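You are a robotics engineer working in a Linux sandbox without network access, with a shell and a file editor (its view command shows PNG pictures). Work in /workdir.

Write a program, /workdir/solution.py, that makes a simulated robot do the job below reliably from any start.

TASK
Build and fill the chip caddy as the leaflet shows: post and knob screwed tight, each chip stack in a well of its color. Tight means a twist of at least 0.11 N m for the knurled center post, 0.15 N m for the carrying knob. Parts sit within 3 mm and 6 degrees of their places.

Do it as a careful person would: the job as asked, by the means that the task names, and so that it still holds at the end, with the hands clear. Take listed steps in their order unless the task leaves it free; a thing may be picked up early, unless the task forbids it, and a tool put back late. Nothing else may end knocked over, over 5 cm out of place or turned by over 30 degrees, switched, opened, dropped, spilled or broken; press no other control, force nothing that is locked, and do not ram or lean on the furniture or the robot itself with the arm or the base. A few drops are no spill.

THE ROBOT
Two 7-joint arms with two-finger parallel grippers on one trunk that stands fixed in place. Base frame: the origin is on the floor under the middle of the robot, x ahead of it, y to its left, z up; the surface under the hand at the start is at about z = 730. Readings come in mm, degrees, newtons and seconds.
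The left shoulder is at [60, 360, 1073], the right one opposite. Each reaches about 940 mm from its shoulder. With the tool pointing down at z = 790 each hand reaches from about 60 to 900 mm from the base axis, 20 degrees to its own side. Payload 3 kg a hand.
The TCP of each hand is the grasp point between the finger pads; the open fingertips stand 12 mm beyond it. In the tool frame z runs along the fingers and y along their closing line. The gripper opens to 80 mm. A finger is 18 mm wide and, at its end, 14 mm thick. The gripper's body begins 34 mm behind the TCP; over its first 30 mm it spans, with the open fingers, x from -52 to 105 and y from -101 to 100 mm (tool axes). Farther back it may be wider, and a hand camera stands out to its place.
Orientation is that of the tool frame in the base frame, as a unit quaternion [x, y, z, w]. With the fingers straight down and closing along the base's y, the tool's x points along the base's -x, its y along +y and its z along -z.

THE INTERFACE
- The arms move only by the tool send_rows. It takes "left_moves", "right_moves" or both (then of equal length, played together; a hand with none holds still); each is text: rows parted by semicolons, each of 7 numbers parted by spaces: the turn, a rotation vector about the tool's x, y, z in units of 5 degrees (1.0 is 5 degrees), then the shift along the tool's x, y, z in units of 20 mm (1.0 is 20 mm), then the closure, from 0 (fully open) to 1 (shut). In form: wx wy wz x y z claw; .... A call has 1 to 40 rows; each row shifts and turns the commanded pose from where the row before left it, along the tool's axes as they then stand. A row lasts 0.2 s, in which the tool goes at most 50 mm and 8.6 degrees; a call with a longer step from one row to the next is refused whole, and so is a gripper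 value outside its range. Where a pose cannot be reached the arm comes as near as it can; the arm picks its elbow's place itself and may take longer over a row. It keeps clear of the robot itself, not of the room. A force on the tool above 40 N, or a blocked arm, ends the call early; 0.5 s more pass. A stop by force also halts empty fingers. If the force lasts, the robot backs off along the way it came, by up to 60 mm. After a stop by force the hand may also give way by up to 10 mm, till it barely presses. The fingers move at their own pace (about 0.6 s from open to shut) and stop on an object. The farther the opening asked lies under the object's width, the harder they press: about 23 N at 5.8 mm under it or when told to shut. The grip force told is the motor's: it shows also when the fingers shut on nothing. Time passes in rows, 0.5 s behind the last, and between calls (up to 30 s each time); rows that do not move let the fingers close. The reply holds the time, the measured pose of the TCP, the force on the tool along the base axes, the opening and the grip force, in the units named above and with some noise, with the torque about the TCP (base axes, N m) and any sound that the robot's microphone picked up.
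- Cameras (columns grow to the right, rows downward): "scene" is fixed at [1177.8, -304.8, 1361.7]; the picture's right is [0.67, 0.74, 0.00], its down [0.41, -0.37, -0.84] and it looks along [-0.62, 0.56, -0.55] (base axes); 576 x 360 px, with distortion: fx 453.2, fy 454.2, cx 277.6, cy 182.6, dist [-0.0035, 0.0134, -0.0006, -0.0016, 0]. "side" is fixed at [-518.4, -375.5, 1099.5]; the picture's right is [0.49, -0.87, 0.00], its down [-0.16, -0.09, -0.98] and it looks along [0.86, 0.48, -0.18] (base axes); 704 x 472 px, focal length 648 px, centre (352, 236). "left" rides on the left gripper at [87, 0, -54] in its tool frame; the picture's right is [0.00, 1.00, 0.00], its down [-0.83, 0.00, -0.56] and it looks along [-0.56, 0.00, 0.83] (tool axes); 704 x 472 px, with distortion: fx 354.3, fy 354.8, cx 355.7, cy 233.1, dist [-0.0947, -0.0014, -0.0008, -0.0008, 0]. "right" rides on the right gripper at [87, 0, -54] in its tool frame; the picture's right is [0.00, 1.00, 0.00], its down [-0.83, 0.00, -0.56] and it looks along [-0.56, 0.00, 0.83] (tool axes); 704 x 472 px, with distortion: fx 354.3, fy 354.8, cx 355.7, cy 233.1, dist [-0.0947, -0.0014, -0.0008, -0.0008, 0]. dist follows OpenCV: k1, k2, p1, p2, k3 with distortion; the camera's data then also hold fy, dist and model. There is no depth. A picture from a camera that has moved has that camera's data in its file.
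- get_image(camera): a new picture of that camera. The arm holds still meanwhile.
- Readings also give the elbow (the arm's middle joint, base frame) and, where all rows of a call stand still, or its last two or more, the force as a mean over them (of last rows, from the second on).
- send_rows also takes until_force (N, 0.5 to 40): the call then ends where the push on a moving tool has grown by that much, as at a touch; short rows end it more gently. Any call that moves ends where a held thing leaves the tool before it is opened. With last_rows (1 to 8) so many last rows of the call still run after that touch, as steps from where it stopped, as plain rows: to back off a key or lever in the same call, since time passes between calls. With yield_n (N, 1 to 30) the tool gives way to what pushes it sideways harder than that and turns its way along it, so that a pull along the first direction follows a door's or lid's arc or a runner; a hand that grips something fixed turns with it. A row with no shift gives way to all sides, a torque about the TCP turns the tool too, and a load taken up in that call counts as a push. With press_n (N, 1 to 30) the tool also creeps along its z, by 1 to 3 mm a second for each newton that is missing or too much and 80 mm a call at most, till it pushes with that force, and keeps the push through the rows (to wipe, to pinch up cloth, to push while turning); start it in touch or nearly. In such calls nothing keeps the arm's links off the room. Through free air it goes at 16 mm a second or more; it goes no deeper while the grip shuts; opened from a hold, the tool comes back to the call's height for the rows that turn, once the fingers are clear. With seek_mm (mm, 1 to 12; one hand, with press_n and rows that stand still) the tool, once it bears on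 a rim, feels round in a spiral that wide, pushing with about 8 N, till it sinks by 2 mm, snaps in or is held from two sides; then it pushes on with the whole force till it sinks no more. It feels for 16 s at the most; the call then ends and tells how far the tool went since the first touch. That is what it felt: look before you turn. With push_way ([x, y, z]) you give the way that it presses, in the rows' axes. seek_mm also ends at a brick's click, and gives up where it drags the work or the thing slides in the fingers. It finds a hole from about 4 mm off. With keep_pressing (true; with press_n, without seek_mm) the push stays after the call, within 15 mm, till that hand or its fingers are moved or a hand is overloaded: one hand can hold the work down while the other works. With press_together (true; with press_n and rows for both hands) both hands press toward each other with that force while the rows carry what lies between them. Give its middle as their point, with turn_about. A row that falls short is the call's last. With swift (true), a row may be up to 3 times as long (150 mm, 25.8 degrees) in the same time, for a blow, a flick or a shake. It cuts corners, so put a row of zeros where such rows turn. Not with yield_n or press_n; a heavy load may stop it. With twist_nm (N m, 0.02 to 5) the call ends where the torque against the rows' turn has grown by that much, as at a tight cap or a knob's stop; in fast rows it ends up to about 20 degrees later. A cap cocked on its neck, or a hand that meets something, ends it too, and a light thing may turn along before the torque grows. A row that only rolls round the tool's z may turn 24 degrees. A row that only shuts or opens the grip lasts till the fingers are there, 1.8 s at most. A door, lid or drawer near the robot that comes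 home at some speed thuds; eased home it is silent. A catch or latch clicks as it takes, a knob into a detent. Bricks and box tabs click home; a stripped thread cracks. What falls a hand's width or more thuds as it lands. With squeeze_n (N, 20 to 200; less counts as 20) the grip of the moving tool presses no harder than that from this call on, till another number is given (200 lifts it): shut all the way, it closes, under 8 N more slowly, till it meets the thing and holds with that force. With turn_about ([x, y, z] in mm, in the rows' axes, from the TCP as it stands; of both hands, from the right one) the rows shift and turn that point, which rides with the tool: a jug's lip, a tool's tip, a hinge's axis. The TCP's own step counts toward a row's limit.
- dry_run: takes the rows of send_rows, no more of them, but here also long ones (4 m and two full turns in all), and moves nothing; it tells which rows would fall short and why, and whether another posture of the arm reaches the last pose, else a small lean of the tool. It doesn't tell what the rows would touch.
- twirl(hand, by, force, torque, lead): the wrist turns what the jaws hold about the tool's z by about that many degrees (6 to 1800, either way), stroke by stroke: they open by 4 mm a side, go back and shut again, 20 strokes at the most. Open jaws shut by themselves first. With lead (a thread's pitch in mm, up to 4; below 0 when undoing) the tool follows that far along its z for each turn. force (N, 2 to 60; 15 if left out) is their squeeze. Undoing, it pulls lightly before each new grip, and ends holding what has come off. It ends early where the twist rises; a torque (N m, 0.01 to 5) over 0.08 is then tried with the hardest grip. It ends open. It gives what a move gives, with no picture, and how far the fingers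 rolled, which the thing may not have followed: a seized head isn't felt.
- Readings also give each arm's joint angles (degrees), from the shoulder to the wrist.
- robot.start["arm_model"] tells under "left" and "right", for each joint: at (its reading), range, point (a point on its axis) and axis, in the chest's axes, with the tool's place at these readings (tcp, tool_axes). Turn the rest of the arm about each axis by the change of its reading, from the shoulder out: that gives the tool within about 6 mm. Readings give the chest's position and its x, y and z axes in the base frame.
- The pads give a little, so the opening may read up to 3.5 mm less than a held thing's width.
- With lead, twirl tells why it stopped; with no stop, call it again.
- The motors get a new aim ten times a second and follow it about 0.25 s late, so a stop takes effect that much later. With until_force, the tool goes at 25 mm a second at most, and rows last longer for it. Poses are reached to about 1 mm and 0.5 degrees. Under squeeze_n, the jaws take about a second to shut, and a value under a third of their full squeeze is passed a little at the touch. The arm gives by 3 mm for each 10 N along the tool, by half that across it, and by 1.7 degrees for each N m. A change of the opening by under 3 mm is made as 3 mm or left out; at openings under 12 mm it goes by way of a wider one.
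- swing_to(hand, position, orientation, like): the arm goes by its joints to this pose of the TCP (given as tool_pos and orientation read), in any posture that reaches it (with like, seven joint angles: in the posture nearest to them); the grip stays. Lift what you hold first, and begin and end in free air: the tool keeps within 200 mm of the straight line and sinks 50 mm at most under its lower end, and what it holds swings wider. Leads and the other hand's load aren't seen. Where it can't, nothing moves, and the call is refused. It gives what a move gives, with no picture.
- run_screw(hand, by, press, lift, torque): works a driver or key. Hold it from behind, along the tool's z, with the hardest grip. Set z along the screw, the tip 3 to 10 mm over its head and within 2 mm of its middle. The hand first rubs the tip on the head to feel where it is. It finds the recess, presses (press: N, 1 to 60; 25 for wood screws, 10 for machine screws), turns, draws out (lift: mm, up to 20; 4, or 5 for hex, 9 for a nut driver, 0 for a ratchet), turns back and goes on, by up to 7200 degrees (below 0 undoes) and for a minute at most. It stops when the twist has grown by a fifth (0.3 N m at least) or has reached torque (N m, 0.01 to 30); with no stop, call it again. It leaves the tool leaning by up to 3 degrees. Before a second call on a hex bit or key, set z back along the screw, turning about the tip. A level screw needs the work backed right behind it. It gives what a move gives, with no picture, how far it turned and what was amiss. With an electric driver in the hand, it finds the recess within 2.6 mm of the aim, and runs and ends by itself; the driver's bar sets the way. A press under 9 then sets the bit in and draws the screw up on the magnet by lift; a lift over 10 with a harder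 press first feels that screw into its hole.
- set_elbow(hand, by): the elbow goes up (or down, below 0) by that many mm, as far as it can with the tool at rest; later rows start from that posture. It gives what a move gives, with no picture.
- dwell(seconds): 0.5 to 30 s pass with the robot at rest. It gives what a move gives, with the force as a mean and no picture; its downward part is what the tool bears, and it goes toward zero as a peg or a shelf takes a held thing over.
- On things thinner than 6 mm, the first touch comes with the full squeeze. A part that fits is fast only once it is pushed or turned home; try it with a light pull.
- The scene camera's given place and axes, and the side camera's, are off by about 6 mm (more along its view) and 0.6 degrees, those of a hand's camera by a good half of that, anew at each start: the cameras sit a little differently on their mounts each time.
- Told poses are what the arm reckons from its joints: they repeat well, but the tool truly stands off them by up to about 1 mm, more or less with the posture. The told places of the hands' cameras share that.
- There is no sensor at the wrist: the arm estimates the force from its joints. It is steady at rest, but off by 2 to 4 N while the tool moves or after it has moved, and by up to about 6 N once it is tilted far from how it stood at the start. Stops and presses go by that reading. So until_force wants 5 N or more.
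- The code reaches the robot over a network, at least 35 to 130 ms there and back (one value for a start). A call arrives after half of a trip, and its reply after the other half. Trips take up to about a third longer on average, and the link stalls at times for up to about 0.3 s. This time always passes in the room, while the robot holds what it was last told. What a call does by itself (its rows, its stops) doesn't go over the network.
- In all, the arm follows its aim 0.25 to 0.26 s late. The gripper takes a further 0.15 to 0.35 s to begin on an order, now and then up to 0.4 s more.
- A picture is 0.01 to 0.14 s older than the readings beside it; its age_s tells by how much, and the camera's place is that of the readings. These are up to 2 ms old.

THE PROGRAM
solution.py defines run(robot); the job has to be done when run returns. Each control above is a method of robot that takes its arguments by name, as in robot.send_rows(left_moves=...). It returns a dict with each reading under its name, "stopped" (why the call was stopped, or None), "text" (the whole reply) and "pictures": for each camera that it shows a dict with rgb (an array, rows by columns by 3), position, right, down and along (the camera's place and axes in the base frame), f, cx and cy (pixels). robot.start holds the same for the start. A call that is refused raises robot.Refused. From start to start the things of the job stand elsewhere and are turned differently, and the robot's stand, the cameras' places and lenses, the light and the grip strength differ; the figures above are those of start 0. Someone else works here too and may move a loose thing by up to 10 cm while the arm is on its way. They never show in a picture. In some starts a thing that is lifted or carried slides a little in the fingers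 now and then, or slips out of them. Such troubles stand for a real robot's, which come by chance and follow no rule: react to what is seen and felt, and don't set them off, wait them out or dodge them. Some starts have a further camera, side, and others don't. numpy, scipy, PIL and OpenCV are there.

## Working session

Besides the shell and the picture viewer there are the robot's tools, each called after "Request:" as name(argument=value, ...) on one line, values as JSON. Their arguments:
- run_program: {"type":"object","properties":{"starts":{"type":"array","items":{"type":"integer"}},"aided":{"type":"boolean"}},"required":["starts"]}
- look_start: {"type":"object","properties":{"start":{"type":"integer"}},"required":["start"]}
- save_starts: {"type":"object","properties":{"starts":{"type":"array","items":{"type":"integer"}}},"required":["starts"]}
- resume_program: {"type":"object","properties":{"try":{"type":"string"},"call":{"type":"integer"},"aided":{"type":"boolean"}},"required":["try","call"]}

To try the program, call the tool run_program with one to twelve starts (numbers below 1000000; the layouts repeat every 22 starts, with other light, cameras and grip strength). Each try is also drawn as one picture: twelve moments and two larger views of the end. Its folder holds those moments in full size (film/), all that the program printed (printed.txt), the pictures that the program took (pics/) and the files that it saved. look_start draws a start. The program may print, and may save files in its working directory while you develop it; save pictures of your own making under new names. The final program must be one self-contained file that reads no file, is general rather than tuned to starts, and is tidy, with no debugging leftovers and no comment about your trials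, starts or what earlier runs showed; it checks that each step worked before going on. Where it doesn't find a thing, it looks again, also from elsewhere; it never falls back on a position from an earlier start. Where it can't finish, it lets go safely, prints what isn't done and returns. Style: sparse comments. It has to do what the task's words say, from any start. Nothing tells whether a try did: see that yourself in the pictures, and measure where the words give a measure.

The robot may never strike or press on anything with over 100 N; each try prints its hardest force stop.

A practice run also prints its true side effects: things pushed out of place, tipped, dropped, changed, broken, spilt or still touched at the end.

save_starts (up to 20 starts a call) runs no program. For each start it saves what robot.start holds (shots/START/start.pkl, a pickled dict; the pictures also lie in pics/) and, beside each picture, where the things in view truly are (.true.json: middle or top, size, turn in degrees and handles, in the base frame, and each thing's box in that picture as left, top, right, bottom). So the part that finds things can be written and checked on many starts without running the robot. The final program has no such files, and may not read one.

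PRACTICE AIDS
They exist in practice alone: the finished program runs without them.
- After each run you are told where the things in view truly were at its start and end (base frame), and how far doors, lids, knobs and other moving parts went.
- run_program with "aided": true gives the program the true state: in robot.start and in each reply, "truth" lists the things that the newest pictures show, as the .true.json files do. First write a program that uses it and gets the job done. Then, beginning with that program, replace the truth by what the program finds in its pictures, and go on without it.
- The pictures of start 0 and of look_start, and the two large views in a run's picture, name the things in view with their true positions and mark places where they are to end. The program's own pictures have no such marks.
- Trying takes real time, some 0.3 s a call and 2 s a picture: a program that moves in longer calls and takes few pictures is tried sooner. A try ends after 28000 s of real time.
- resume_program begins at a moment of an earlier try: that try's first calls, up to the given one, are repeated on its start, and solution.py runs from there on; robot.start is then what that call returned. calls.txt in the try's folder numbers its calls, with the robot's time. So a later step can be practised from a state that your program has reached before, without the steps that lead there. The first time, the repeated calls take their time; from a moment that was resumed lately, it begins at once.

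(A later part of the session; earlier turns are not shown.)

```bash
cd /workdir; cat src/70_job.py
```

```text
# ---------------------------------------------------------------- the job

def seats_of(name, height, places=((0, 0, 0),)):
    return [(name, pose(p=at + height * UP)) for at in places]


def wells_of(*colours):
    return [(f"{colour} stack", pose(p=at - WELL_DEPTH * UP)) for colour, at in WELLS if colour in colours]


# The steps of the leaflet: the parts of each, with their poses on the base.
STEPS = [seats_of("post", 0), seats_of("pillar", -SOCKET_DEPTH, SOCKETS), seats_of("plate", PLATE_LEVEL),
         seats_of("deck", -POCKET_DEPTH, POCKETS), wells_of("red", "white"), wells_of("blue", "green"),
         seats_of("knob", PLATE_LEVEL + PLATE.high)]

# How far above its seat a part first meets the caddy, and below what height it has gone in.
ENTRIES = {POST: (13, 9.5), PILLAR: (7, 3.2), PLATE: (34, 3.5), DECK: (50, 3.5), STACK: (50, 3.5), KNOB: (12, 9.9)}

# For the screwed parts: the twist in N m, with a margin over what counts as tight, how far above their seats they
# rest on their threads, and at what height and width they are held to be turned.
Screw = namedtuple("Screw", "twist rise height width")
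SCREWS = {POST: Screw(0.16, 6, 38, 23.4), KNOB: Screw(0.2, 8, 53.5, 37.4)}

PARKS = {"left": (330, 360, 1290), "right": (380, -450, 1100)}


class Job:
    def __init__(self, robot):
        readings = dict(robot.start)
        self.left, self.right = self.arms = [Arm(robot, side, readings) for side in ("left", "right")]
        self.parts, self.tight, self.bumps = [], [], np.zeros((0, 3))
        self.terrain = self.ground = None
        self.setbacks = self.surveys = 0

    @property
    def base(self):
        return self.parts[0]

    @property
    def planner(self):
        return Planner(self.terrain, self.parts, self.arms, self.setbacks)

    def vacancies(self, step):
        return [Part(name, self.base.place @ seat, seat) for name, seat in step
                if not any(part.seat is seat for part in self.parts)]

    def slack(self, step):
        """The parts of this step that are on their threads but not yet tight."""
        return [part for part in self.parts for _, seat in step
                if part.seat is seat and part.shape in SCREWS and part not in self.tight]

    # ------------------------------------------------------------ getting about

    def travel(self, arm, goal, joints=None):
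        """Brings the hand to a pose in free air: straight up, over everything, and straight down."""
        room = self.terrain and Room(self.terrain, [part for part in self.parts if part is not arm.load])
        if joints is None:
            (joints,), (cost,) = arm.postures(goal[None], room)
            if not np.isfinite(cost):
                raise Trouble(f"the {arm.side} hand cannot reach that pose")
        if not room and arm.swing(goal, joints):
            return
        for attempt in range(4 if room else 0):
            route = Router(arm, room, self.ground, attempt).route(goal, joints)
            if route:
                if route[0].tool[2, 3] > arm.pose[2, 3] + 2:
                    arm.go(route[0].tool)
                if all(arm.swing(*stop) for stop in route[1:]):
                    return arm.go(goal, step=20) if route[-1].tool[2, 3] > goal[2, 3] + 1 else None
        raise Trouble(f"there is no clear way for the {arm.side} hand")

    def park(self, arm):
        goal = pose(DOWN, PARKS[arm.side])
        if apart(arm.pose, goal)[0] > 10:
            self.travel(arm, goal)

    def make_room_for(self, arm):
        self.park(self.right if arm is self.left else self.left)

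    # ------------------------------------------------------------ looking

    def pictures(self, arm, stations):
        """Pictures from those of the stations (eye, target, heading) that the arm can get to."""
        views = []
        for station in stations:
            try:
                self.travel(arm, arm.aimed(*station))
            except Trouble:
                continue
            views.append(arm.picture())
        return views

    def glances(self, arm, point, count):
        """Pictures of a point from above, from sides as far apart as the arm allows."""
        outward = unit((point - arm.linkage.shoulder) * (1, 1, 0))
        turns = turn(UP, np.arange(0.0, 360, 30)) @ DOWN
        R = np.concatenate([turn(np.cross(outward, UP), lean) @ turns for lean in (0, 25)])
        tools = pose(R, point - 125 * R[:, :, 2])
        room = Room(self.terrain, self.parts)
        joints, cost = arm.postures(tools, room)
        cost[room.gap(carry(tools, np.concatenate([HAND, finger_points(80)])), 16) < 15] = np.inf
        eyes, views = (tools @ arm.camera)[:, :3, 3], []
        while len(views) < count and np.isfinite(cost.min()):
            k = cost.argmin()
            self.travel(arm, tools[k], joints[k])
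            views.append(arm.picture())
            cost += 4 * ramp(np.linalg.norm(eyes - eyes[k], axis=1), 140, 0)
        return views

    def survey(self):
        """Looks over the whole table and brings the places of all parts up to date."""
        left, right = self.arms
        shift = np.array([(0, 0, 0), (25, -30, -25), (-20, -15, -10)][self.surveys % 3])
        self.surveys += 1
        rows = ((310, (330, 200, 70)), (480, (-20, 100, 220, 340)), (640, (330, 210, 90)))
        self.make_room_for(left)
        left.open_to(80)
        views = self.pictures(left, [(shift + (x, y, 1140), (x + 110, y, 740), X) for x, ys in rows for y in ys]
                              + [(shift + (880, y, 1130), (820, y, 740), -X) for y in (130, 240, 350)])
        self.find_caddy(views)
        centre = self.base.place[:3, 3]
        views += self.pictures(left, [(centre + eye, centre, heading) for eye, heading in (
            ((0, 20, 280), -Y), ((0, 0, 280), X), ((-150, 0, 230), X), ((-40, -150, 230), Y + 0.3 * X))])
        self.calibrate(left, views)

        self.make_room_for(right)
        right.open_to(80)
        more = self.pictures(right, [(centre + eye, centre, heading) for eye, heading in (
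            ((-80, -80, 260), X), ((-150, -60, 230), X), ((-40, -170, 230), Y + 0.3 * X))]
            + [(shift + (x, -130, 1080), (x + 110, -50, 740), X) for x in (500, 660)]
            + [(shift + (870, y, 1080), (810, y + 60, 740), -X) for y in (-130, -20)])
        self.calibrate(right, more)
        self.take_stock(views + more)
        self.terrain = Terrain(views + more, self.ground, self.parts)
        self.terrain.stamp(self.terrain.fixed, self.bumps)

    def find_caddy(self, views):
        """Finds the base, wherever it stands now."""
        if self.parts and self.track_caddy(views, 4):
            return
        level = self.base.place[2, 3] if self.parts else TABLE_HEIGHT + MAT + BASE_HEIGHT
        self.parts = self.parts or [Part("base", np.eye(4), np.eye(4))]
        guide = self.guide
        rough = spot_base(views, level) if guide is self.base else spot_plate(views, level + PLATE_LEVEL)
        if guide.place[:3, 0] @ rough[:3, 0] < 0:
            rough = rough @ pose(turn(UP, 180))
        place, _ = fit(guide.shape, rough, views, [10, 10, 3, 0.01, 0.01, 5], reaches=(8, 5, 3))
        self.set_caddy(place)
        if self.ground and not self.track_caddy(views, 3):
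            raise Trouble("the base was not found")

    def calibrate(self, arm, views):
        """Learns from the base's outline how a camera sits on its hand, and from its wells the camera's white."""
        if arm.white is None:
            doubt = 5 if arm is self.left else 1
            place, quality = fit(BASE, self.base.place, views, [doubt, doubt, doubt / 2, 0.01, 0.01, doubt / 3],
                                 reaches=(6, 4, 3, 2, 1.2, 1, 1), arm=arm)
            if quality < 0.4:
                arm.mount = np.eye(4)
                raise Trouble("the base was not found")
            arm.white = white_of(views, place)
            for view in views:
                view.mask_fingers()
            if arm is self.left:
                self.base.place, self.ground = place, place[2, 3] - BASE_HEIGHT - MAT

    @property
    def guide(self):
        """The part that shows best where the caddy stands."""
        return next((part for part in self.parts if part.shape is PLATE and part.seat is not None), self.base)

    def set_caddy(self, place):
        """Moves the base and all that is on it, so that the guide is at this place."""
        change = place @ np.linalg.inv(self.guide.place)
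        for part in self.parts:
            if part.seat is not None:
                part.place = change @ part.place

    def track_caddy(self, views, doubt):
        """Follows small shifts of the caddy; tells whether it was seen."""
        guide = self.guide
        others = [part for part in self.parts if part is not guide and part is not self.base]
        reaches = [r for r in (12, 9, 6, 4, 2.5) if r <= 1.5 * doubt] + [1.5, 1, 1]
        place, guide.quality = fit(guide.shape, guide.place, views, [doubt, doubt, 0.5, 0.01, 0.01, doubt / 1.5],
                                   others, reaches)
        if guide.quality > 0.4:
            self.set_caddy(place)
        return guide.quality > 0.4

    def is_there(self, part, views, doubt):
        """Fits the part anew, if the views show it near its place."""
        before = part.place
        refine(part, views, self.parts, self.ground, doubt)
        if is_shown(part, views, self.parts):
            return True
        part.place = before
        return False

    def is_seated(self, seat, views):
        """Whether the views show a part of the right kind in this seat."""
        home = self.base.place @ seat.seat
        others = [part for part in self.parts if part.seat is not seat.seat and not part.overlaps(seat)]
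        rise = SCREWS[seat.shape].rise if seat.shape in SCREWS and seat not in self.tight else 0
        seat.place, seat.quality = fit(seat.shape, moved(home, 0.7 * rise * UP), views, [1.5, 1.5, 3, 1.5, 1.5, 1.5],
                                       others, (4, 2.5, 1.5, 1, 1))
        off = seat.centre - carry(home, seat.shape.middle[None])[0]
        return (is_shown(seat, views, others) and seat.offset(home)[1] < 5
                and np.hypot(*off[:2]) < 2.6 and off[2] < rise + (5 if seat.shape in (STACK, DECK) else 2.9))

    def take_stock(self, views):
        """Keeps the parts that are still where they were, and looks for the others."""
        for part in self.parts[1:]:
            if part.seat is None:
                there = self.is_there(part, views, 3)
            else:
                there = self.guide is not self.base and part.shape in (POST, PILLAR, PLATE) or self.is_seated(part, views)
            if not there:
                self.parts.remove(part)
        for step in STEPS:
            self.parts += [seat for seat in self.vacancies(step) if self.missing(seat.name) and self.is_seated(seat, views)]
            if self.vacancies(step):
                break
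        if self.missing("plate"):
            plate = Part("plate", spot_plate(views, self.ground + MAT))
            if self.is_there(plate, views, 4):
                self.parts.append(plate)
        for least in (0.56, 0.5, 0.45):
            names = [name for name in KINDS if self.missing(name) and name != "plate"]
            if names:
                finder = Finder(views, TABLE, self.ground, self.parts, names)
                for name in names:
                    finder.find(name, self.missing(name), least)
        for part in self.parts:
            if part.seat is None:
                refine(part, views, self.parts, self.ground, 1.5)

    def missing(self, name):
        return KINDS[name][2] - sum(part.name == name for part in self.parts)

    def check_surroundings(self, view):
        """Makes sure that the loose parts which the view shows well have not been moved."""
        for part in self.parts:
            if (part.seat is None and part is not view.arm.load and np.linalg.norm(part.centre - view.eye) < 320
                    and sightings(part, [view], self.parts)[0] > 0.7 and colouring(part, [view], self.parts) < 0.15
                    and fit(part.shape, part.place, [view], [1.5] * 6, set(self.parts) - {part})[1] < 0.5):
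                raise Trouble(f"the {part.name} is no longer where it was")

    def track_load(self, view):
        """Finds how the held part sits between the fingers."""
        arm, part = view.arm, view.arm.load
        others = [other for other in self.parts if other is not part]
        start, axes = view.tool @ inverse(arm.grasp), view.tool[:3, :3]
        place, part.quality = fit(part.shape, start, [view], [2, 0.5, 2, 0.7, 2, 1.5], others, (2.5, 1.5, 1, 0.7), axes)
        if part.quality < 0.6:
            for slide, swing in itertools.product((0, 6, 13), (0, -12, 12)):
                trial = moved(view.tool @ pose(turn(Y, swing)) @ inverse(arm.grasp), -slide * UP)
                found = fit(part.shape, trial, [view], [5, 0.5, 5, 0.7, 10, 2], others, (6, 4, 2.5, 1.5, 1, 0.7), axes)
                if found[1] > part.quality + 0.08:
                    place, part.quality = found
        if part.quality > 0.35:
            arm.grasp, part.place = inverse(place) @ view.tool, place

    # ------------------------------------------------------------ handling

    def reach_for(self, arm, part, tool, joints, opening):
        """Puts the open fingers around a part; tells the tool's pose there, or None if the part has shifted."""
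        self.make_room_for(arm)
        self.travel(arm, moved(tool, HOVER * UP), joints)
        arm.open_to(80)
        view, before = arm.picture(), part.place
        if not self.is_there(part, [view], 2.5) and not self.is_there(part, self.glances(arm, part.centre, 3), 5):
            raise Trouble(f"the {part.name} is no longer where it was")
        self.check_surroundings(view)
        if np.any(part.offset(before) > (5, 7)):
            return None
        tool = part.place @ inverse(before) @ tool
        if np.any(apart(arm.pose, view.tool) > 3):
            self.travel(arm, moved(tool, HOVER * UP), joints)
        arm.claw = 1 - opening / 80
        arm.go(moved(tool, HOVER * UP))
        arm.open_to(opening)
        if not arm.feel(moved(tool, -UP), 3.5):
            tips = carry(arm.pose, finger_points(opening))
            self.bumps = np.r_[self.bumps, tips[tips[:, 2] < min(tips[:, 2].min() + 2, self.ground + 25)]]
            raise Trouble(f"the hand met something on its way to the {part.name}")
        return tool

    def take(self, transfer):
        """Picks up the part; tells whether it did."""
        arm, part = transfer.arm, transfer.part
        tool = self.reach_for(arm, part, transfer.pick, transfer.pick_joints, transfer.width + transfer.gape)
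        if tool is None:
            return False
        arm.open_to(0)
        if abs(arm.opening - transfer.width) > 4:
            arm.open_to(transfer.width + transfer.gape)
            raise Trouble(f"the fingers did not get hold of the {part.name}")
        arm.load, arm.grasp = part, transfer.grasp @ inverse(tool) @ arm.pose
        arm.go(moved(arm.pose, 35 * UP), step=10)
        self.track_load(arm.picture())
        return True

    def tool_for(self, arm, target):
        """The tool's pose, near its present one, that has the held part at the target."""
        now, goal = arm.pose @ inverse(arm.grasp), target.place
        spin = angle_about(goal[:3, 2], goal[:3, 0], now[:3, 0])
        return goal @ pose(turn(UP, 180 * round(spin / 180) if target.shape in (DECK, PLATE) else spin)) @ arm.grasp

    def put(self, arm, target, tool=None, joints=None):
        """Puts the held part in a seat or on a free spot, or, if it now sits too badly for that, on another spot."""
        part = arm.load
        for _ in range(4):
            if tool is None:
                target, tool, joints = self.planner.placing(arm, [target] if target else [])
            entry, inside = ENTRIES[part.shape] if target.seat is not None else (0, 3)
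            self.travel(arm, moved(tool, (entry + 20) * UP), joints)
            view, planned = arm.picture(), tool
            self.track_load(view)
            if target.seat is not None:
                if not self.track_caddy([view], 1.5) and not self.track_caddy([view], 8):
                    raise Trouble("the caddy is no longer where it was")
                target.place = self.base.place @ target.seat
            self.check_surroundings(view)
            tool = self.tool_for(arm, target)
            if np.any(apart(tool, planned) > (7, 5)):
                tool = None
            elif self.lower(arm, tool, entry, inside, target.seat is not None):
                break
        else:
            raise Trouble(f"the {part.name} did not go into its place")
        arm.open_to(arm.opening + RELEASE)
        arm.go(moved(arm.pose, HOVER * UP), step=15)
        arm.open_to(80)
        self.confirm(arm, part, target)

    def lower(self, arm, tool, entry, inside, searching):
        """Lowers the held part till it bears; on a rim, tries a little to each side. Tells whether it went in."""
        arm.go(moved(tool, (entry + 4) * UP), within=0.9)
        for offset in np.concatenate([np.zeros((1, 3)), 0.8 * circle(6), 1.6 * circle(8, 15)])[:15 if searching else 1]:
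            if offset.any():
                arm.go(moved(tool, offset + (arm.pose[2, 3] - tool[2, 3] + 2) * UP), within=0.9)
            if arm.feel(moved(tool, offset - 4 * UP), 4 + inside, gently=60):
                return True
        arm.go(moved(arm.pose, (tool[2, 3] + entry + 20 - arm.pose[2, 3]) * UP), step=10)
        return False

    def confirm(self, arm, part, target):
        """Makes sure that a part that was let go is where it should be."""
        part.seat = target.seat
        for look in (lambda: [arm.picture()], lambda: self.glances(arm, part.centre, 3)):
            views = look()
            if target.seat is None:
                if self.is_there(part, views, 4):
                    return
            elif self.track_caddy(views, 2) and self.is_seated(part, views):
                return
        raise Trouble(f"the {part.name} did not stay where it was put")

    def tighten(self, part):
        """Screws down a part that sits on its thread."""
        least, _, height, width = SCREWS[part.shape]
        grasps = one_grasp(pose(DOWN, (0, 0, height + PAD_MIDDLE)), width)
        room = Room(self.terrain, [other for other in self.parts if other is not part])
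        ways = Access(part, room, self.arms, True, grasps).ways
        arm = min(ways, key=lambda arm: ways[arm][0][0])
        (cost,), (tool,), (joints,) = ways[arm]
        if not np.isfinite(cost):
            raise Trouble(f"there is no room to turn the {part.name}")
        tool = self.reach_for(arm, part, tool, joints, width + GAPE)
        if tool is None:
            return
        tool = pose(along(-UP, tool[:3, 0]), tool[:3, 3])
        if part.shape is POST:
            # The palm has to clear the post's shaft, or it would turn the post back between strokes.
            arm.feel(moved(tool, -11 * UP), 0)
            tool[2, 3] = arm.pose[2, 3] + 2.5
        twist = arm.screw(tool, least)
        arm.go(moved(arm.pose, HOVER * UP), step=15)
        arm.open_to(80)
        if twist < least:
            raise Trouble(f"the {part.name} did not get tight")
        self.tight.append(part)
        views = self.glances(arm, part.centre, 3)
        if not (self.track_caddy(views, 6) and self.is_seated(part, views)):
            self.tight.remove(part)
            raise Trouble(f"the {part.name} is not down on its seat")
        print(f"The {part.name} is tight at {twist:.2f} N m.")

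    # ------------------------------------------------------------ the steps

    def advance(self, step):
        """Makes one move toward finishing a step."""
        seats = self.vacancies(step)
        if not seats:
            return self.tighten(self.slack(step)[0])
        parts = [part for part in self.parts if part.seat is None and any(part.name == seat.name for seat in seats)]
        if not parts:
            raise Trouble(f"the {seats[0].name} was not found")
        transfer = self.planner.next_move(parts, seats)
        if self.take(transfer):
            self.put(transfer.arm, transfer.target, transfer.put, transfer.put_joints)

    def withdraw(self, arm):
        """Puts down what the hand holds, lets go, and lifts the hand clear."""
        if arm.load:
            try:
                self.put(arm, None)
            except Trouble:
                pass
        if arm.load:
            arm.feel(moved(arm.pose, (self.ground - arm.pose[2, 3]) * UP), 0)
        if arm.pose[2, 3] < (self.ground or 0) + 200:
            arm.open_to(min(arm.opening + RELEASE, 80))
            arm.move(moved(arm.pose, min(self.ground + 200 - arm.pose[2, 3], 90) * UP), 15)
        arm.open_to(80)

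    def unfinished(self):
        return [step for step in STEPS if not self.parts or self.vacancies(step) or self.slack(step)]

    def build(self):
        """Works through the steps; after a setback it looks over the table anew."""
        informed, moves = self.terrain is not None, 0
        while self.setbacks < 12 and moves < 70:
            try:
                if not informed:
                    self.survey()
                    informed = True
                if not self.unfinished():
                    return
                moves += 1
                self.advance(self.unfinished()[0])
            except Trouble as trouble:
                print(f"Setback: {trouble}.")
                informed = False
                self.setbacks += 1
                for arm in self.arms:
                    self.withdraw(arm)

    def finish(self):
        self.build()
        for arm in self.arms:
            self.park(arm)
        for step in self.unfinished():
            print("Not done:", ", ".join(name for name, _ in step))


def run(robot):
    Job(robot).finish()
```

```bash
cd /workdir; cat src/65_moves.py src/62_route.py
```

```text
# ---------------------------------------------------------------- planning

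PAD, PAD_MIDDLE = 8.5, 3.5  # half the size of a finger's pad, and its place along the tool
GAPE, RELEASE = 10, 6  # how much wider than a part the fingers are before they take it, and after they let go
HOVER = 70  # from how far above a part the hand looks at it

# For each shape: the heights at which the pads may hold it, how far past its axis they may reach instead of all the
# way, the height of its balance point, and a cost per mm from there.
GRIPS = {STACK: ((42, 54, 64, 70, 76), (8,), 41.5, 0.03), DECK: ((45, 58, 68, 75, 80), (7.5,), 44.5, 0.015),
         PILLAR: ((25, 30, 34, 37), (6, 4.5), 25.5, 0), POST: ((12, 18, 25, 29, 33.8, 47, 58), (10, 8, 4.5), 20, 0.04),
         KNOB: ((27, 51, 53.5), (9, 5), 35, 0), PLATE: ((16.5,), (), 3, 0)}

# Ways to hold a part: the tool's poses in its frame, the widths held, how much wider the fingers come, and the costs.
Grasps = namedtuple("Grasps", "poses widths gapes costs")


def one_grasp(place, width):
    return Grasps(place[None], np.array([width]), np.array([GAPE]), np.zeros(1))


@lru_cache
def grasps_of(shape, fine):
    heights, bites, balance, weight = GRIPS[shape]
    flat = shape is DECK
    leans = (12, 25, 38, 45, 52, 58, 64, 70, 76, 82, 90, 100, 115, 135) if fine else (15, 30, 45, 60, 75, 90)
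    leans = [0] if shape is PLATE else [0, *leans, *np.negative(leans)]
    sides = (0, 90) if flat else range(0, 180, 15) if shape is PLATE else (0,)
    found = []
    for side, lean, height in itertools.product(sides, leans, heights):
        sine, cosine = np.abs([np.sin(np.radians(lean)), np.cos(np.radians(lean))])
        solid = next(solid for solid in shape.solids if solid[2] < height < solid[3])
        width = 2 * solid[5 if flat and side == 0 else 4]
        axis = np.outer(np.arange(solid[2], solid[3], 0.25), UP)
        deepest = PAD * (sine + cosine)
        for bite in [deepest] + [bite for bite in bites if bite < deepest - 1 and abs(lean) > 35]:
            pads = pose(turn(Y, lean) @ DOWN, ((deepest - bite) * np.sign(lean), 0, height))
            tool = pose(turn(UP, side)) @ pads @ pose(p=-PAD_MIDDLE * UP)
            touching = 0.25 * np.sum(np.abs(carry(inverse(pads), axis)).max(1) < PAD)
            if touching > 8 and shape.distance(carry(tool, np.r_[HAND, finger_points(width + 2)])).min() > 0.5:
                cost = (4 * ramp(touching, 16, 8) ** 2 + (flat and side == 0) + weight * abs(height - balance) * (0.2 + sine)
                        + (bite < deepest) * (3 * ramp(bite, 11, 6) ** 2 + 3 * ramp(bite, 6, 4.5)))
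                found += [(tool, width, GAPE, cost), (tool, width, GAPE / 2, cost + 4)][:1 + (fine and abs(lean) > 70)]
    return Grasps(*map(np.array, zip(*found)))


class Access:
    """For each grasp of a part at a place, the best tool pose and posture of each arm, and their cost."""

    def __init__(self, part, room, arms, picking, grasps, step=7.5, whim=None, among=True):
        self.part, self.grasps = part, grasps
        frame, spins = part.place, np.arange(0.0, 360, 180 if part.shape in (DECK, PLATE) else step)
        if len(spins) > 2 and part.tilt > 2:
            frame = pose(along(frame[:3, 2], UP), frame[:3, 3])
        frames = frame @ pose(turn(UP, spins))
        if picking and part.reversible:
            frames = np.concatenate([frames, frames @ part.shape.reversal])
        tools = frames[None] @ grasps.poses[:, None]
        tilt = angle(tools[..., :3, 2], -UP)
        roll = np.abs(angle(tools[..., :3, 1], UP) - 90)
        cost = np.where((tilt < 92) & (roll < 24) & np.reshape(among, (-1, 1)),
                        (0.5 if picking else 1) * (tilt / 45) ** 2 + roll / 8, np.inf)
        if whim:
            cost += whim(cost.shape)
        own = np.zeros(room.terrain.SIZE, np.float32)
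        if picking:
            room.terrain.stamp(own, part.body)
        openings = grasps.widths + (grasps.gapes if picking else RELEASE)
        for opening in np.unique(openings):
            chosen = np.argwhere(np.isfinite(cost) & (openings == opening)[:, None])
            for some in np.array_split(chosen, len(chosen) // 300 + 1):
                cost[tuple(some.T)] += room.crowding(tools[tuple(some.T)], opening, own)

        # Poses that differ by only a few mm share one look at the arm's posture.
        chosen = np.isfinite(cost)
        keys = np.c_[tools[chosen][:, :3, :2].reshape(-1, 6) * 50, tools[chosen][:, :3, 3] / 12].round()
        _, first, alike = np.unique(keys, axis=0, return_index=True, return_inverse=True)
        distinct, self.ways = tools[chosen][first], {}
        for arm in arms:
            joints, total = np.zeros(cost.shape + (7,)), cost.copy()
            found, strain = arm.postures(distinct, room, step=10)

            # Close to the shoulder the hand may be unable to rise.
            cramped = np.flatnonzero(np.isfinite(strain) & ((found[:, 3] > 135) | (found[:, 5] < 0)))
            higher, _ = arm.postures(moved(distinct[cramped], (HOVER + 20) * UP), room, found[cramped], 10)
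            strain[cramped[np.abs(higher - found[cramped]).max(1) > 50]] = np.inf
            joints[chosen] = found[alike]
            total[chosen] += strain[alike] + 0.35 * (arm.side == "right")
            best = np.arange(len(cost)), total.argmin(1)
            self.ways[arm] = total[best], tools[best], joints[best]
        self.costs = np.min([way[0] for way in self.ways.values()], 0) + grasps.costs
        self.cost = self.costs.min()


class Transfer:
    """The best way to take a part from one place and put it at another with one arm."""

    def __init__(self, source, target):
        self.part, self.target, self.cost = source.part, target.part, np.inf
        poses, widths, gapes, costs = source.grasps
        for arm, (picking, picks, pick_joints) in source.ways.items():
            putting, puts, put_joints = target.ways[arm]
            total = picking + putting + costs
            k = total.argmin()
            if total[k] < self.cost:
                self.cost, self.arm, self.grasp, self.width, self.gape = total[k], arm, poses[k], widths[k], gapes[k]
                self.pick, self.pick_joints, self.put, self.put_joints = picks[k], pick_joints[k], puts[k], put_joints[k]


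def cheapest(transfers):
    return min(transfers, key=lambda transfer: transfer.cost, default=None)


class Planner:
    """Chooses the next move: a part to its seat, or to a spot where it is easier to take, or out of the way."""

    EASY, DETOUR, HARD = 7.0, 3.0, 19.0

    def __init__(self, terrain, parts, arms, setbacks):
        self.terrain, self.parts, self.arms = terrain, parts, arms
        self.room = lru_cache(4)(lambda *gone: Room(terrain, [part for part in parts if part not in gone]))
        random = np.random.default_rng(setbacks)
        self.whim = (lambda shape: random.random(shape) * min(setbacks, 4)) if setbacks else None

    def access(self, part, picking, fine, gone, among=True):
        return Access(part, self.room(*gone), self.arms, picking, grasps_of(part.shape, fine),
                      7.5 if fine and (picking or part.seat is not None) else 15, self.whim, among)

    def source(self, part, fine, *gone):
        return self.access(part, True, fine, (part, *gone))

    def shift(self, source, rest, fine):
        """The cheapest transfer to a free spot."""
        transfer = Transfer(source, self.access(rest, False, fine, (source.part,), np.isfinite(source.costs)))
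        transfer.cost += self.risk(rest)
        return transfer

    def risk(self, rest):
        """The cost of the chance that a part topples, or rolls off the table."""
        if rest.shape is DECK or rest.tilt < 45:
            return 1.5 * (rest.shape is PILLAR)
        way = rest.centre + np.outer(np.arange(-70, 71, 7), unit(np.cross(rest.place[:3, 2], UP)))
        return 1 + 4 * np.any(~self.terrain.firm[self.terrain.cells(way)])

    def spots(self, part, count, spared=None):
        """Points of bare ground within easy reach, with as much space around them as there is."""
        terrain = self.terrain
        points = grid(*(np.arange(*ends, 12.0) for ends in TABLE.T), [0])
        points[:, 2] = terrain.level[terrain.cells(points)]
        tall = cv2.distanceTransform((terrain.fixed < terrain.level + 40).astype(np.uint8), cv2.DIST_L2, 5)
        space = tall[terrain.cells(points)] * terrain.CELL - 30
        for other in self.parts:
            if other is not part:
                radius = np.hypot(*(other.body - other.centre)[:, :2].T).max() + (90 if other is spared else 0)
                space = np.minimum(space, np.hypot(*(points - other.centre)[:, :2].T) - radius)
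        reach = np.min([np.hypot(*(points - arm.linkage.shoulder)[:, :2].T) + 60 * (arm.side == "right")
                        for arm in self.arms], 0)
        bare = terrain.room[terrain.cells(points)] - part.shape.radius
        merit = (np.minimum(space, 90) + np.minimum(bare, 30) - ((reach - 520) / 35) ** 2
                 + 20 * (points[:, 2] > points[:, 2].min()))
        merit[(bare < 8) | (space < part.shape.radius + 25) | (reach > 780)] = -np.inf
        while count and np.isfinite(merit.max()):
            spot = points[merit.argmax()]
            merit[np.linalg.norm(points - spot, axis=1) < 60] = -np.inf
            count -= 1
            yield spot

    def rests(self, part, lying, count, spared=None):
        """The part as it would stand, or lie, at a few free spots."""
        headings = range(0, 180 if part.reversible else 360, 45) if lying or part.shape is DECK else (0,)
        for spot, heading in itertools.product(self.spots(part, count, spared), headings):
            rest = Part(part.name, pose(turn(UP, heading) @ turn(X, lying * (80 if part.shape is KNOB else 90))))
            rest.place = moved(rest.place, spot - (*rest.centre[:2], rest.lowest))
            if np.ptp(self.terrain.level[self.terrain.cells(rest.body)]) < 1:
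                yield rest

    def placing(self, arm, targets):
        """For the part as the arm holds it: the first of the targets that it can go to, the tool's pose and joints."""
        part = arm.load
        standing, lying = (self.rests(part, lying, 5) for lying in (False, True))
        for target in itertools.chain(targets, standing, sorted(lying, key=self.risk)):
            (cost,), (tool,), (joints,) = Access(target, self.room(part), [arm], False,
                                                 one_grasp(arm.grasp, arm.opening)).ways[arm]
            if np.isfinite(cost):
                return target, tool, joints
        raise Trouble(f"there is no place to put the {part.name}")

    def aside(self, source, fine, spared=None):
        """The cheapest transfer of a part to any free spot."""
        for lying in (False, True) if np.isfinite(source.cost) else ():
            best = cheapest(self.shift(source, rest, fine) for rest in self.rests(source.part, lying, 4, spared))
            if best and np.isfinite(best.cost):
                return best
        return None

    def detour(self, source, targets, fine, limit):
        """The first move of the cheapest way to a seat by way of free spots, and the cost of the whole way."""
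        part, best, stands = source.part, None, []
        for rest in self.rests(part, False, 4):
            plain = self.source(rest, False, part)
            onward = min(Transfer(plain, target(False)).cost for target in targets) + self.risk(rest) + self.DETOUR
            if onward + source.cost < limit:
                stands.append((self.access(rest, False, fine, (part,)), onward))
        for stand, onward in stands:
            first = Transfer(source, stand)
            if first.cost + onward < limit:
                best, limit = first, first.cost + onward
        ends = stands + [(target(fine), 0) for target in targets]
        for rest in self.rests(part, True, 4) if fine and part.tilt > 45 and ends else ():
            if source.cost + self.risk(rest) + 2 * self.DETOUR < limit:
                first = self.shift(source, rest, fine)
                if first.cost + 2 * self.DETOUR < limit:
                    again = self.source(rest, fine, part)
                    cost = first.cost + self.DETOUR + min(Transfer(again, end).cost + onward for end, onward in ends)
                    if cost < limit:
                        best, limit = first, cost
        return best, limit

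    def clearing(self, part, depth=2):
        """A transfer that takes one of the part's neighbours out of the hand's way."""
        near = sorted((other for other in self.parts if other is not part and other.shape.size < 100
                       and other.seat is None and np.linalg.norm(other.centre - part.centre) < 190),
                      key=lambda other: -np.linalg.norm(other.centre - part.centre))
        limit = self.source(part, True, *near).cost + 3
        if not np.isfinite(limit):
            return None
        for other in near:
            rest = [gone for gone in near if gone is not other]
            if self.source(part, True, *rest).cost < limit:
                near = rest
        for fine in (False, True):
            best = cheapest(filter(None, (self.aside(self.source(other, fine), fine, part) for other in near)))
            if best:
                return best
        return cheapest(filter(None, (self.clearing(other, depth - 1) for other in near if depth)))

    def next_move(self, parts, seats):
        """The next transfer toward filling the seats with the parts."""
        best, least = None, np.inf
        gone = parts if len(parts) == 1 else ()
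        targets = [lru_cache(partial(self.access, seat, False, gone=gone)) for seat in seats]
        for fine in (False, True):
            sources = [self.source(part, fine) for part in parts]
            table = [[Transfer(source, target(fine)) if source.part.name == seat.name else None
                      for seat, target in zip(seats, targets)] for source in sources]
            pairs = linear_sum_assignment([[min(t.cost, 20) if t else 99 for t in row] for row in table])
            direct = cheapest(filter(None, (table[i][j] for i, j in zip(*pairs))))
            if direct.cost < least:
                best, least = direct, direct.cost
            for source in sorted(sources, key=lambda source: source.cost):
                if least > self.EASY and source.cost + self.DETOUR + 2 < least:
                    own = [target for seat, target in zip(seats, targets) if seat.name == source.part.name]
                    first, least = self.detour(source, own, fine, least)
                    best = first or best
            if least < self.EASY:
                break
        if least > self.HARD:
            best = cheapest(filter(None, map(self.clearing, parts))) or best
        if best is None:
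            raise Trouble(f"there is no way to bring the {parts[0].name} to its place")
        return best
# ---------------------------------------------------------------- ways through the air

Stop = namedtuple("Stop", "tool joints")


class Router:
    """Finds stops between which the arm's joints can go straight; each attempt tries other ones."""

    def __init__(self, arm, room, ground, attempt):
        self.arm, self.room, self.ground, self.attempt = arm, room, ground, attempt
        self.points = np.concatenate([HAND[::2], finger_points(round(arm.opening))[::3]])
        if arm.load:
            self.points = np.concatenate([self.points, carry(inverse(arm.grasp), arm.load.shape.edges[::3, :3])])

    def is_clear(self, start, end):
        count = int(np.abs(end.joints - start.joints).max() / 1.5) + 2
        tools, links = self.arm.linkage.forward(np.linspace(start.joints, end.joints, count))
        path = tools[:, :3, 3]
        stray = np.linalg.norm(np.cross(path - path[0], unit(path[-1] - path[0] + 0.01)), axis=1).max()
        return (stray < 160 and path[:, 2].min() > min(path[[0, -1], 2]) - 35 and self.room.gap(links, 44).min() > 62
                and self.room.gap(carry(tools, self.points), 16).min() > 22 - 4 * self.attempt)

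    def above(self, tool, joints):
        """Stops at and straight above a pose that keep near this posture, the lowest first."""
        stops = []
        for z in np.unique(np.maximum(self.ground + np.array([0, 125, 150, 180, 220, 270, 330]), tool[2, 3])):
            raised = moved(tool, (z - tool[2, 3]) * UP)
            (found,), (cost,) = self.arm.postures(raised[None], self.room, joints, 2)
            if not np.isfinite(cost) or np.abs(found - joints).max() > 60:
                break
            joints = found
            stops.append(Stop(raised, joints))
        high = [stop for stop in stops if stop.tool[2, 3] > self.ground + 124 + 50 * self.attempt]
        return high or stops[-1:] or [Stop(tool, joints)]

    def waypoints(self, stop):
        """A few stops in open air that have a clear way to this one, the nearest first."""
        random = np.random.default_rng(self.attempt)
        places = random.uniform((330, 0, self.ground + 200), (640, 1.1, self.ground + 420), (120, 3))
        tools = pose(turn(UP, random.uniform(0, 360, 120)) @ DOWN, places * (1, self.arm.linkage.shoulder[1], 1))
        joints, cost = self.arm.postures(tools, self.room, stop.joints, 8)
        stops = (Stop(tools[k], joints[k]) for k in np.argsort(cost) if np.isfinite(cost[k]))
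        return list(itertools.islice((other for other in stops if self.is_clear(stop, other)), 8))

    def route(self, goal, joints):
        starts, ends = self.above(self.arm.pose, self.arm.joints), self.above(goal, joints)
        for k in range(max(len(starts), len(ends))):
            start, end = starts[min(k, len(starts) - 1)], ends[min(k, len(ends) - 1)]
            if self.attempt < 2 and self.is_clear(start, end):
                return [start, end]
        firsts, lasts = self.waypoints(start), self.waypoints(end)
        routes = ([[start, stop, end] for stop in firsts + lasts]
                  + [[start, first, last, end] for first in firsts for last in lasts])
        routes.sort(key=lambda route: sum(np.abs(a.joints - b.joints).max() + 20 for a, b in zip(route, route[1:])))
        return next((route for route in routes if all(map(self.is_clear, route, route[1:]))), None)
```

```bash
cd /workdir; cat src/40_arm.py src/60_plan.py src/55_relief.py
```

```text
# ---------------------------------------------------------------- arm control

# The joints are kept between these angles: the elbow stays bent and the wrist does not flip over.
EASY_JOINTS = np.array([[-140, -180, -140, 20, -140, -8, -360], [140, 180, 140, 168, 140, 180, 360]])


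class Arm:
    """One arm with its gripper and camera; the readings are shared by both arms."""

    def __init__(self, robot, side, readings):
        self.robot, self.side, self.readings = robot, side, readings
        chest = pose(np.array(readings["chest axes"]).T, readings["chest position"])
        self.linkage = Linkage(readings["arm_model"][side], chest)
        self.camera = inverse(self.pose) @ camera_pose(readings["pictures"][side])
        self.mount, self.white = np.eye(4), None
        self.claw, self.load, self.grasp = 0.0, None, None

    def reading(self, name):
        return self.readings[f"{self.side}_{name}"]

    @property
    def pose(self):
        return pose(Rotation.from_quat(self.reading("orientation")).as_matrix(), self.reading("tool_pos"))

    @property
    def joints(self):
        return np.array(self.reading("joint angles"))

    @property
    def opening(self):
        return self.reading("grip_width")

    def postures(self, tools, room=None, near=None, step=4.0):
        """For each tool pose the best joint angles, and what they cost."""
        linkage = self.linkage
        joints, which = linkage.postures(tools, step)
        spare = np.minimum(joints - linkage.low, linkage.high - joints)
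        margin = 7 if near is None else 2
        usable = ((spare > margin) & (joints > EASY_JOINTS[0] + margin) & (joints < EASY_JOINTS[1] - margin)).all(1)
        joints, which, spare = joints[usable], which[usable], spare[usable]
        links = linkage.forward(joints)[1]
        elbow = (links[:, 0] - linkage.shoulder) * (1, np.sign(linkage.shoulder[1]), 1)
        change = np.abs(joints - np.broadcast_to(self.joints if near is None else near, (len(tools), 7))[which]).max(1)
        cost = (np.sum(ramp(spare, 35, 7) ** 2, 1) * 1.5 + ramp(joints[:, 3], 68, 27) ** 3 * 6
                + ramp(joints[:, 5], 25, 0) + ramp(joints[:, 3], 148, 162) * 2 + ramp(elbow[:, 2], 260, -60) * 2
                + ramp(elbow[:, 1], 40, 200) * 2 + ramp(elbow[:, 1], -160, -300) * 2
                + change / (300 if near is None else 12))
        if room:
            cost[room.gap(links, 44) < (62 if near is None else 52)] = np.inf
        order = np.lexsort((cost, which))
        reached, first = np.unique(which[order], return_index=True)
        best, costs = np.zeros((len(tools), 7)), np.full(len(tools), np.inf)
        best[reached], costs[reached] = joints[order[first]], cost[order[first]]
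        return best, costs

    def call(self, control, **arguments):
        try:
            reply = getattr(self.robot, control)(**arguments)
        except self.robot.Refused as reason:
            raise Refusal(f"{control} was refused: {reason}")
        self.readings.update(reply)
        if self.load:
            self.load.place = self.pose @ inverse(self.grasp)
            if self.opening < 3 or self.reading("grip_force") < 3:
                name, self.load = self.load.name, None
                raise Trouble(f"the {name} slipped out of the hand")
        return reply.get("stopped")

    def send(self, rows, **options):
        """Plays the rows; tells why they were stopped, if they were."""
        for first in range(0, len(rows), 40):
            text = ";".join(" ".join(f"{v:.5f}" for v in (*row, self.claw)) for row in rows[first:first + 40])
            stopped = self.call("send_rows", **{f"{self.side}_moves": text}, **options)
            if stopped:
                return stopped
        return None

    def move(self, goal, step=30.0, gently=0.0, **options):
        """Goes straight to the goal, over the last so many mm in short rows."""
        start = self.pose
        distance, swing = apart(start, goal)
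        slow = min(gently / max(distance, 1e-6), 1)
        shares = np.unique(np.r_[span(0, 1 - slow, 1 / max(distance / step, swing / 6, 1)),
                                 span(1 - slow, 1, 1 / max(distance / 1.6, swing / 6, 1))])
        path = between(start, goal, shares)
        steps = inverse(path[:-1]) @ path[1:]
        return self.send(np.c_[rotation_vector(steps[:, :3, :3]) / 5, steps[:, :3, 3] / 20], **options)

    def go(self, goal, within=4.0, step=30.0):
        """Goes through free air to the goal, and makes up for what the joints lag behind."""
        for _ in range(2):
            stopped = self.move(goal, step)
            if stopped or apart(self.pose, goal)[0] < within:
                break
        if stopped or np.any(apart(self.pose, goal) > (4, 3)):
            raise Trouble(f"the {self.side} hand did not get where it was sent")

    def feel(self, goal, enough, step=5.0, gently=12.0):
        """Goes toward the goal till it bears on something; tells whether it got within so many mm of it."""
        short = np.inf
        for _ in range(4):
            self.move(goal, step, gently, until_force=6)
            before, short = short, apart(self.pose, goal)[0]
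            if short < enough or before - short < 1:
                break
        return short < enough

    def hold(self, rows=1, **options):
        return self.send(np.zeros((rows, 6)), **options)

    def open_to(self, width, **options):
        self.claw, self.load = float(np.clip(1 - width / 80, 0, 1)), None
        if abs(self.opening - width) > 1:
            self.hold(**options)

    def roll(self, by, step, spare=35, **options):
        """Turns about the tool's axis, as far as that keeps the wrist so many degrees from its end."""
        linkage = self.linkage
        end = linkage.high if by * linkage.axis[6] @ linkage.home[:3, 2] > 0 else linkage.low
        size = np.clip(abs(end[6] - self.joints[6]) - spare, 0, abs(by))
        count = int(size / step) + 1
        return self.send(np.tile((0, 0, np.sign(by) * size / count / 5, 0, 0, 0), (count, 1)), **options)

    def screw(self, tool, least):
        """Turns what stands between the fingers, stroke by stroke, till it bears a twist; tells that twist."""
        width = self.opening
        for _ in range(24):
            self.go(tool, within=1)
            self.roll(-250, 23)
            # A light grip slips before the thread comes to harm; the push keeps the base from turning along.
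            self.open_to(0, squeeze_n=22)
            seated = self.roll(240, 15.1, press_n=8, twist_nm=0.15)
            if seated:
                self.roll(20, 2.1, 12, press_n=10)
            tool, twist = moved(self.pose, 0.4 * UP), self.reading("torque")[2]
            self.open_to(width, squeeze_n=200)
            twist -= self.reading("torque")[2]
            self.send(np.array([(0, 0, 0, 0, 0, -3.2 / 20)]))
            if seated and twist > least:
                return twist
        return 0.0

    def swing(self, goal, joints):
        """Goes by the joints; tells whether the robot found a way."""
        try:
            stopped = self.call("swing_to", hand=self.side, position=goal[:3, 3].tolist(), like=joints.tolist(),
                                orientation=Rotation.from_matrix(goal[:3, :3]).as_quat().tolist())
        except Refusal:
            return False
        if stopped:
            raise Trouble(f"the {self.side} arm was stopped on its way")
        return True

    def picture(self):
        self.call("get_image", camera=self.side)
        return View(self.readings["pictures"][self.side], self)

    def aimed(self, eye, target, heading):
        """The tool pose that puts the camera at the eye, with the fingers toward the heading."""
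        R = along(np.subtract(target, eye), np.cross(heading, np.subtract(target, eye)))
        return pose(R, eye) @ inverse(self.camera)
# ---------------------------------------------------------------- room for the hand

def shell(low, high, step):
    """Points on the faces of a box."""
    points = grid(*[span(a, b, step) for a, b in zip(low, high)])
    return points[((points == low) | (points == high)).any(1)]


# The gripper's body, the box on its back, the camera's bracket and the camera, in the tool frame.
HAND = np.concatenate([shell((-32, -101, -100), (32, 101, -34), 10), shell((-52, -18, -78), (-32, 18, -40), 9),
                       shell((32, -16, -78), (84, 16, -56), 9),
                       carry(pose(turn(Y, -34), (86, 0, -60)), shell((-13, -17, -13), (13, 17, 13), 8))])
HAND = np.concatenate([HAND[(HAND[:, 2] > -80) | (np.abs(HAND[:, 0]) == 32)], grid(span(-32, 32, 4), [0], [-34])])


@lru_cache
def finger_points(opening):
    sections = np.array(FINGER[::-1], float)
    points = []
    for z in span(*sections[[0, -1], 0], 4):
        half, inner, outer = (np.interp(z, sections[:, 0], column) for column in sections.T[1:])
        ring = grid(span(-half, half, 4.5), span(inner, outer, 4.7) + opening / 2, [z])
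        points.append(ring[(np.abs(ring[:, 0]) == half) | np.isin(ring[:, 1], ring[[0, -1], 1]) | (z == FINGER[0][0])])
    return np.concatenate([np.concatenate(points) * (1, side, 1) for side in (1, -1)])


class Room:
    """The terrain with parts on it. Hands and parts come and go straight up and down."""

    def __init__(self, terrain, parts):
        self.terrain = terrain
        heights = terrain.fixed.copy()
        for part in parts:
            terrain.stamp(heights, part.body)
        self.widened = {margin: cv2.dilate(heights, disc(margin / terrain.CELL)) for margin in (2, 6, 10, 16)}
        self.widened[44] = cv2.dilate(heights, np.ones((45, 45)))

    def gap(self, points, margin):
        """How far the lowest of each set of points is above what lies within the margin of them."""
        return np.min(points[..., 2] - self.widened[margin][self.terrain.cells(points)], -1)

    def crowding(self, tools, opening, own):
        """The cost of how little room the hand has at each pose, beside a part of the given heights."""
        terrain, fingers = self.terrain, finger_points(opening)
        points = carry(tools.astype(np.float32), np.concatenate([fingers, HAND]).astype(np.float32))
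        cells, z = np.ravel_multi_index(terrain.cells(points), terrain.SIZE), points[..., 2]
        finger, hand = ({margin: np.min(z[:, which] - self.widened[margin].take(cells[:, which]), 1) for margin in margins}
                        for which, margins in ((np.s_[:len(fingers)], (2, 6, 10)), (np.s_[len(fingers):], (6, 10, 16))))
        cost = (2 * (finger[6] < 0) + 0.6 * (finger[10] < 0) + 1.5 * (hand[10] < 8) + 0.4 * (hand[16] < 14)
                + np.max(terrain.litter.take(cells) * (z < terrain.level.take(cells) + 11), 1))
        return np.where((finger[2] < 0) | (hand[6] < 4) | (np.min(z - own.take(cells), 1) < 1.5), np.inf, cost)
# ---------------------------------------------------------------- what is in the way

SHEET_HEIGHT = 275


def stereo_points(views, ground):
    """Points of the room on which the pictures of neighbouring views agree, with the view they come from."""
    lens = np.array([[88.0, 0, 96], [0, 88, 62], [0, 0, 1]])
    finer = np.diag([3, 3, 1]) @ lens
    images = []
    for view in views:
        rays = np.c_[grid(range(372), range(576))[:, ::-1], np.ones(372 * 576)] @ np.linalg.inv(finer).T
        light = np.log(view.smooth.mean(2) + 8)
        detail = (cv2.GaussianBlur(light, (0, 0), 1.1) - cv2.GaussianBlur(light, (0, 0), 5)) * view.open
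        images.append(sample(detail, view.project(carry(view.place, 100 * rays).reshape(372, 576, 3))))
    pixels = np.c_[grid(range(124), range(192))[:, ::-1], np.ones(124 * 192)]
    points = []
    for k, view in enumerate(views):
        own = images[k][::3, ::3]
        power = cv2.blur(own * own, (5, 5)) + 2e-5
        to_rays = view.place[:3, :3] @ np.linalg.inv(lens)
        drops = -1 / np.linspace(1 / (view.eye[2] - ground + 15), 1 / 90, 230)
        nearest = np.argsort([np.linalg.norm(other.eye - view.eye) for other in views])[1:4]
        scores = np.zeros((len(nearest), len(drops), *own.shape), np.float32)
        for score, j in zip(scores, nearest):
            for i, drop in enumerate(drops):
                warp = finer @ views[j].place[:3, :3].T @ (np.eye(3) + np.outer(view.eye - views[j].eye, UP) / drop)
                other = cv2.warpPerspective(images[j], warp @ to_rays, own.shape[::-1],
                                            flags=cv2.INTER_LINEAR | cv2.WARP_INVERSE_MAP)
                score[i] = cv2.blur(own * other, (5, 5)) / np.sqrt(power * (cv2.blur(other * other, (5, 5)) + 2e-5))
        agreed = (scores.sum(0) - scores.min(0)) / 2
        rays = pixels @ to_rays.T
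        found = view.eye + rays * (drops[agreed.argmax(0).ravel()] / np.minimum(rays[:, 2], -0.01))[:, None]
        points.append(found[agreed.max(0).ravel() > 0.72])
    return points


class Terrain:
    """Height maps of the ground and of the things on it that are no parts of the caddy."""

    CELL = 2.0
    CORNER = np.array([0.0, -700.0])
    SIZE = (620, 750)

    def __init__(self, views, ground, parts):
        self.xs, self.ys = (corner + self.CELL * np.arange(size) for corner, size in zip(self.CORNER, self.SIZE))
        (mat,), (mat_views,) = share_of(views, plane(self.xs, self.ys, ground + MAT), ["mat"], parts)
        (table,), (table_views,) = share_of(views, plane(self.xs, self.ys, ground), ["table"], parts)
        patches = cv2.morphologyEx(((mat > 0.5) & (mat_views > 2.5)).astype(np.uint8), cv2.MORPH_OPEN, disc(2))
        patches = cv2.morphologyEx(patches, cv2.MORPH_CLOSE, disc(6))
        largest = max(cv2.findContours(patches, cv2.RETR_EXTERNAL, cv2.CHAIN_APPROX_NONE)[0], key=cv2.contourArea)
        corners = np.rint(cv2.boxPoints(cv2.minAreaRect(largest))).astype(np.int32)
        on_mat = cv2.fillConvexPoly(np.zeros(self.SIZE, np.uint8), corners, 1)
        self.level = (ground + MAT * on_mat).astype(np.float32)

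        # Low things show as ground that is not bare; what the parts hide counts as bare.
        bare, seen = np.where(on_mat, mat, table), np.where(on_mat, mat_views, table_views)
        rim = cv2.morphologyEx(on_mat, cv2.MORPH_GRADIENT, disc(2)) > 0
        litter = ramp(bare + 0.9 / seen, 0.6, 0.3) * ~rim
        unfit = (litter > 0.5) | rim | ((on_mat == 0) & (table < 0.4))

        # The black holders on the mat cannot be mistaken for shadows, so they count for more.
        (black,), _ = share_of(views, plane(self.xs, self.ys, ground + MAT + 6), ["black"], parts)
        holders = cv2.morphologyEx(litter * on_mat * ramp(black, 0.5, 0.7), cv2.MORPH_OPEN, disc(1))
        self.litter = (3 * litter + 12 * holders).astype(np.float32)
        self.firm = cv2.morphologyEx((on_mat | (table > 0.4)).astype(np.uint8), cv2.MORPH_CLOSE, disc(12)) > 0
        self.room = cv2.distanceTransform((~unfit).astype(np.uint8), cv2.DIST_L2, 5) * self.CELL
        self.fixed = np.maximum(self.level, self.tall_things(views, ground, parts))

        # Beyond the table's far side there may be a wall.
        far_side = np.percentile(np.nonzero((table > 0.5) & (table_views > 1.5))[1], 99.9)
        self.fixed[self.xs > TABLE[0, 0], int(far_side):] = ground + 450

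    def cells(self, points):
        index = np.clip(np.rint((points[..., :2] - self.CORNER) / self.CELL), 0, np.array(self.SIZE) - 1).astype(int)
        return index[..., 0], index[..., 1]

    def stamp(self, heights, points):
        np.maximum.at(heights, self.cells(points), points[:, 2])

    def tall_things(self, views, ground, parts):
        clouds = stereo_points([view for view in views if view.eye[2] > ground + 330], ground)
        clouds = [cloud[cloud[:, 2] > ground + MAT + 12] for cloud in clouds]
        points = np.concatenate(clouds)
        backing = sum(cKDTree(cloud).query(points, distance_upper_bound=5)[0] < 5 for cloud in clouds)
        points = points[backing >= 3]
        points = points[np.min([part.distance(points) for part in parts], 0) > 18]
        heights = np.zeros(self.SIZE, np.float32)
        self.stamp(heights, points)
        _, labels, sizes, _ = cv2.connectedComponentsWithStats(cv2.dilate((heights > 0).astype(np.uint8), disc(4)))
        heights *= sizes[labels, cv2.CC_STAT_AREA] > 600

        # A sloping sheet, such as the leaflet, goes on down to the table and up beyond what was seen.
        floor = plane(self.xs, self.ys, 1)
        for label in np.flatnonzero(sizes[1:, cv2.CC_STAT_AREA] > 600) + 1:
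            own = points[labels[self.cells(points)] == label]
            terms, near = np.c_[own[:, :2], np.ones(len(own))], np.ones(len(own), bool)
            for limit in (40, 20, 12, 8, 6):
                slope = np.linalg.lstsq(terms[near], own[near, 2], rcond=None)[0]
                near = np.abs(terms @ slope - own[:, 2]) < limit
            if near.mean() > 0.5 and 0.7 < np.hypot(*slope[:2]) < 4:
                across = unit(np.cross(UP, slope))
                low, high = np.percentile(own[near] @ across, (0.2, 99.8))
                sheet = np.minimum(floor @ slope + 2, ground + SHEET_HEIGHT)
                heights = np.maximum(heights, sheet * (np.abs(floor @ across - (low + high) / 2) < (high - low) / 2 + 12))
        return cv2.morphologyEx(heights.astype(np.float32), cv2.MORPH_CLOSE, disc(8))
```

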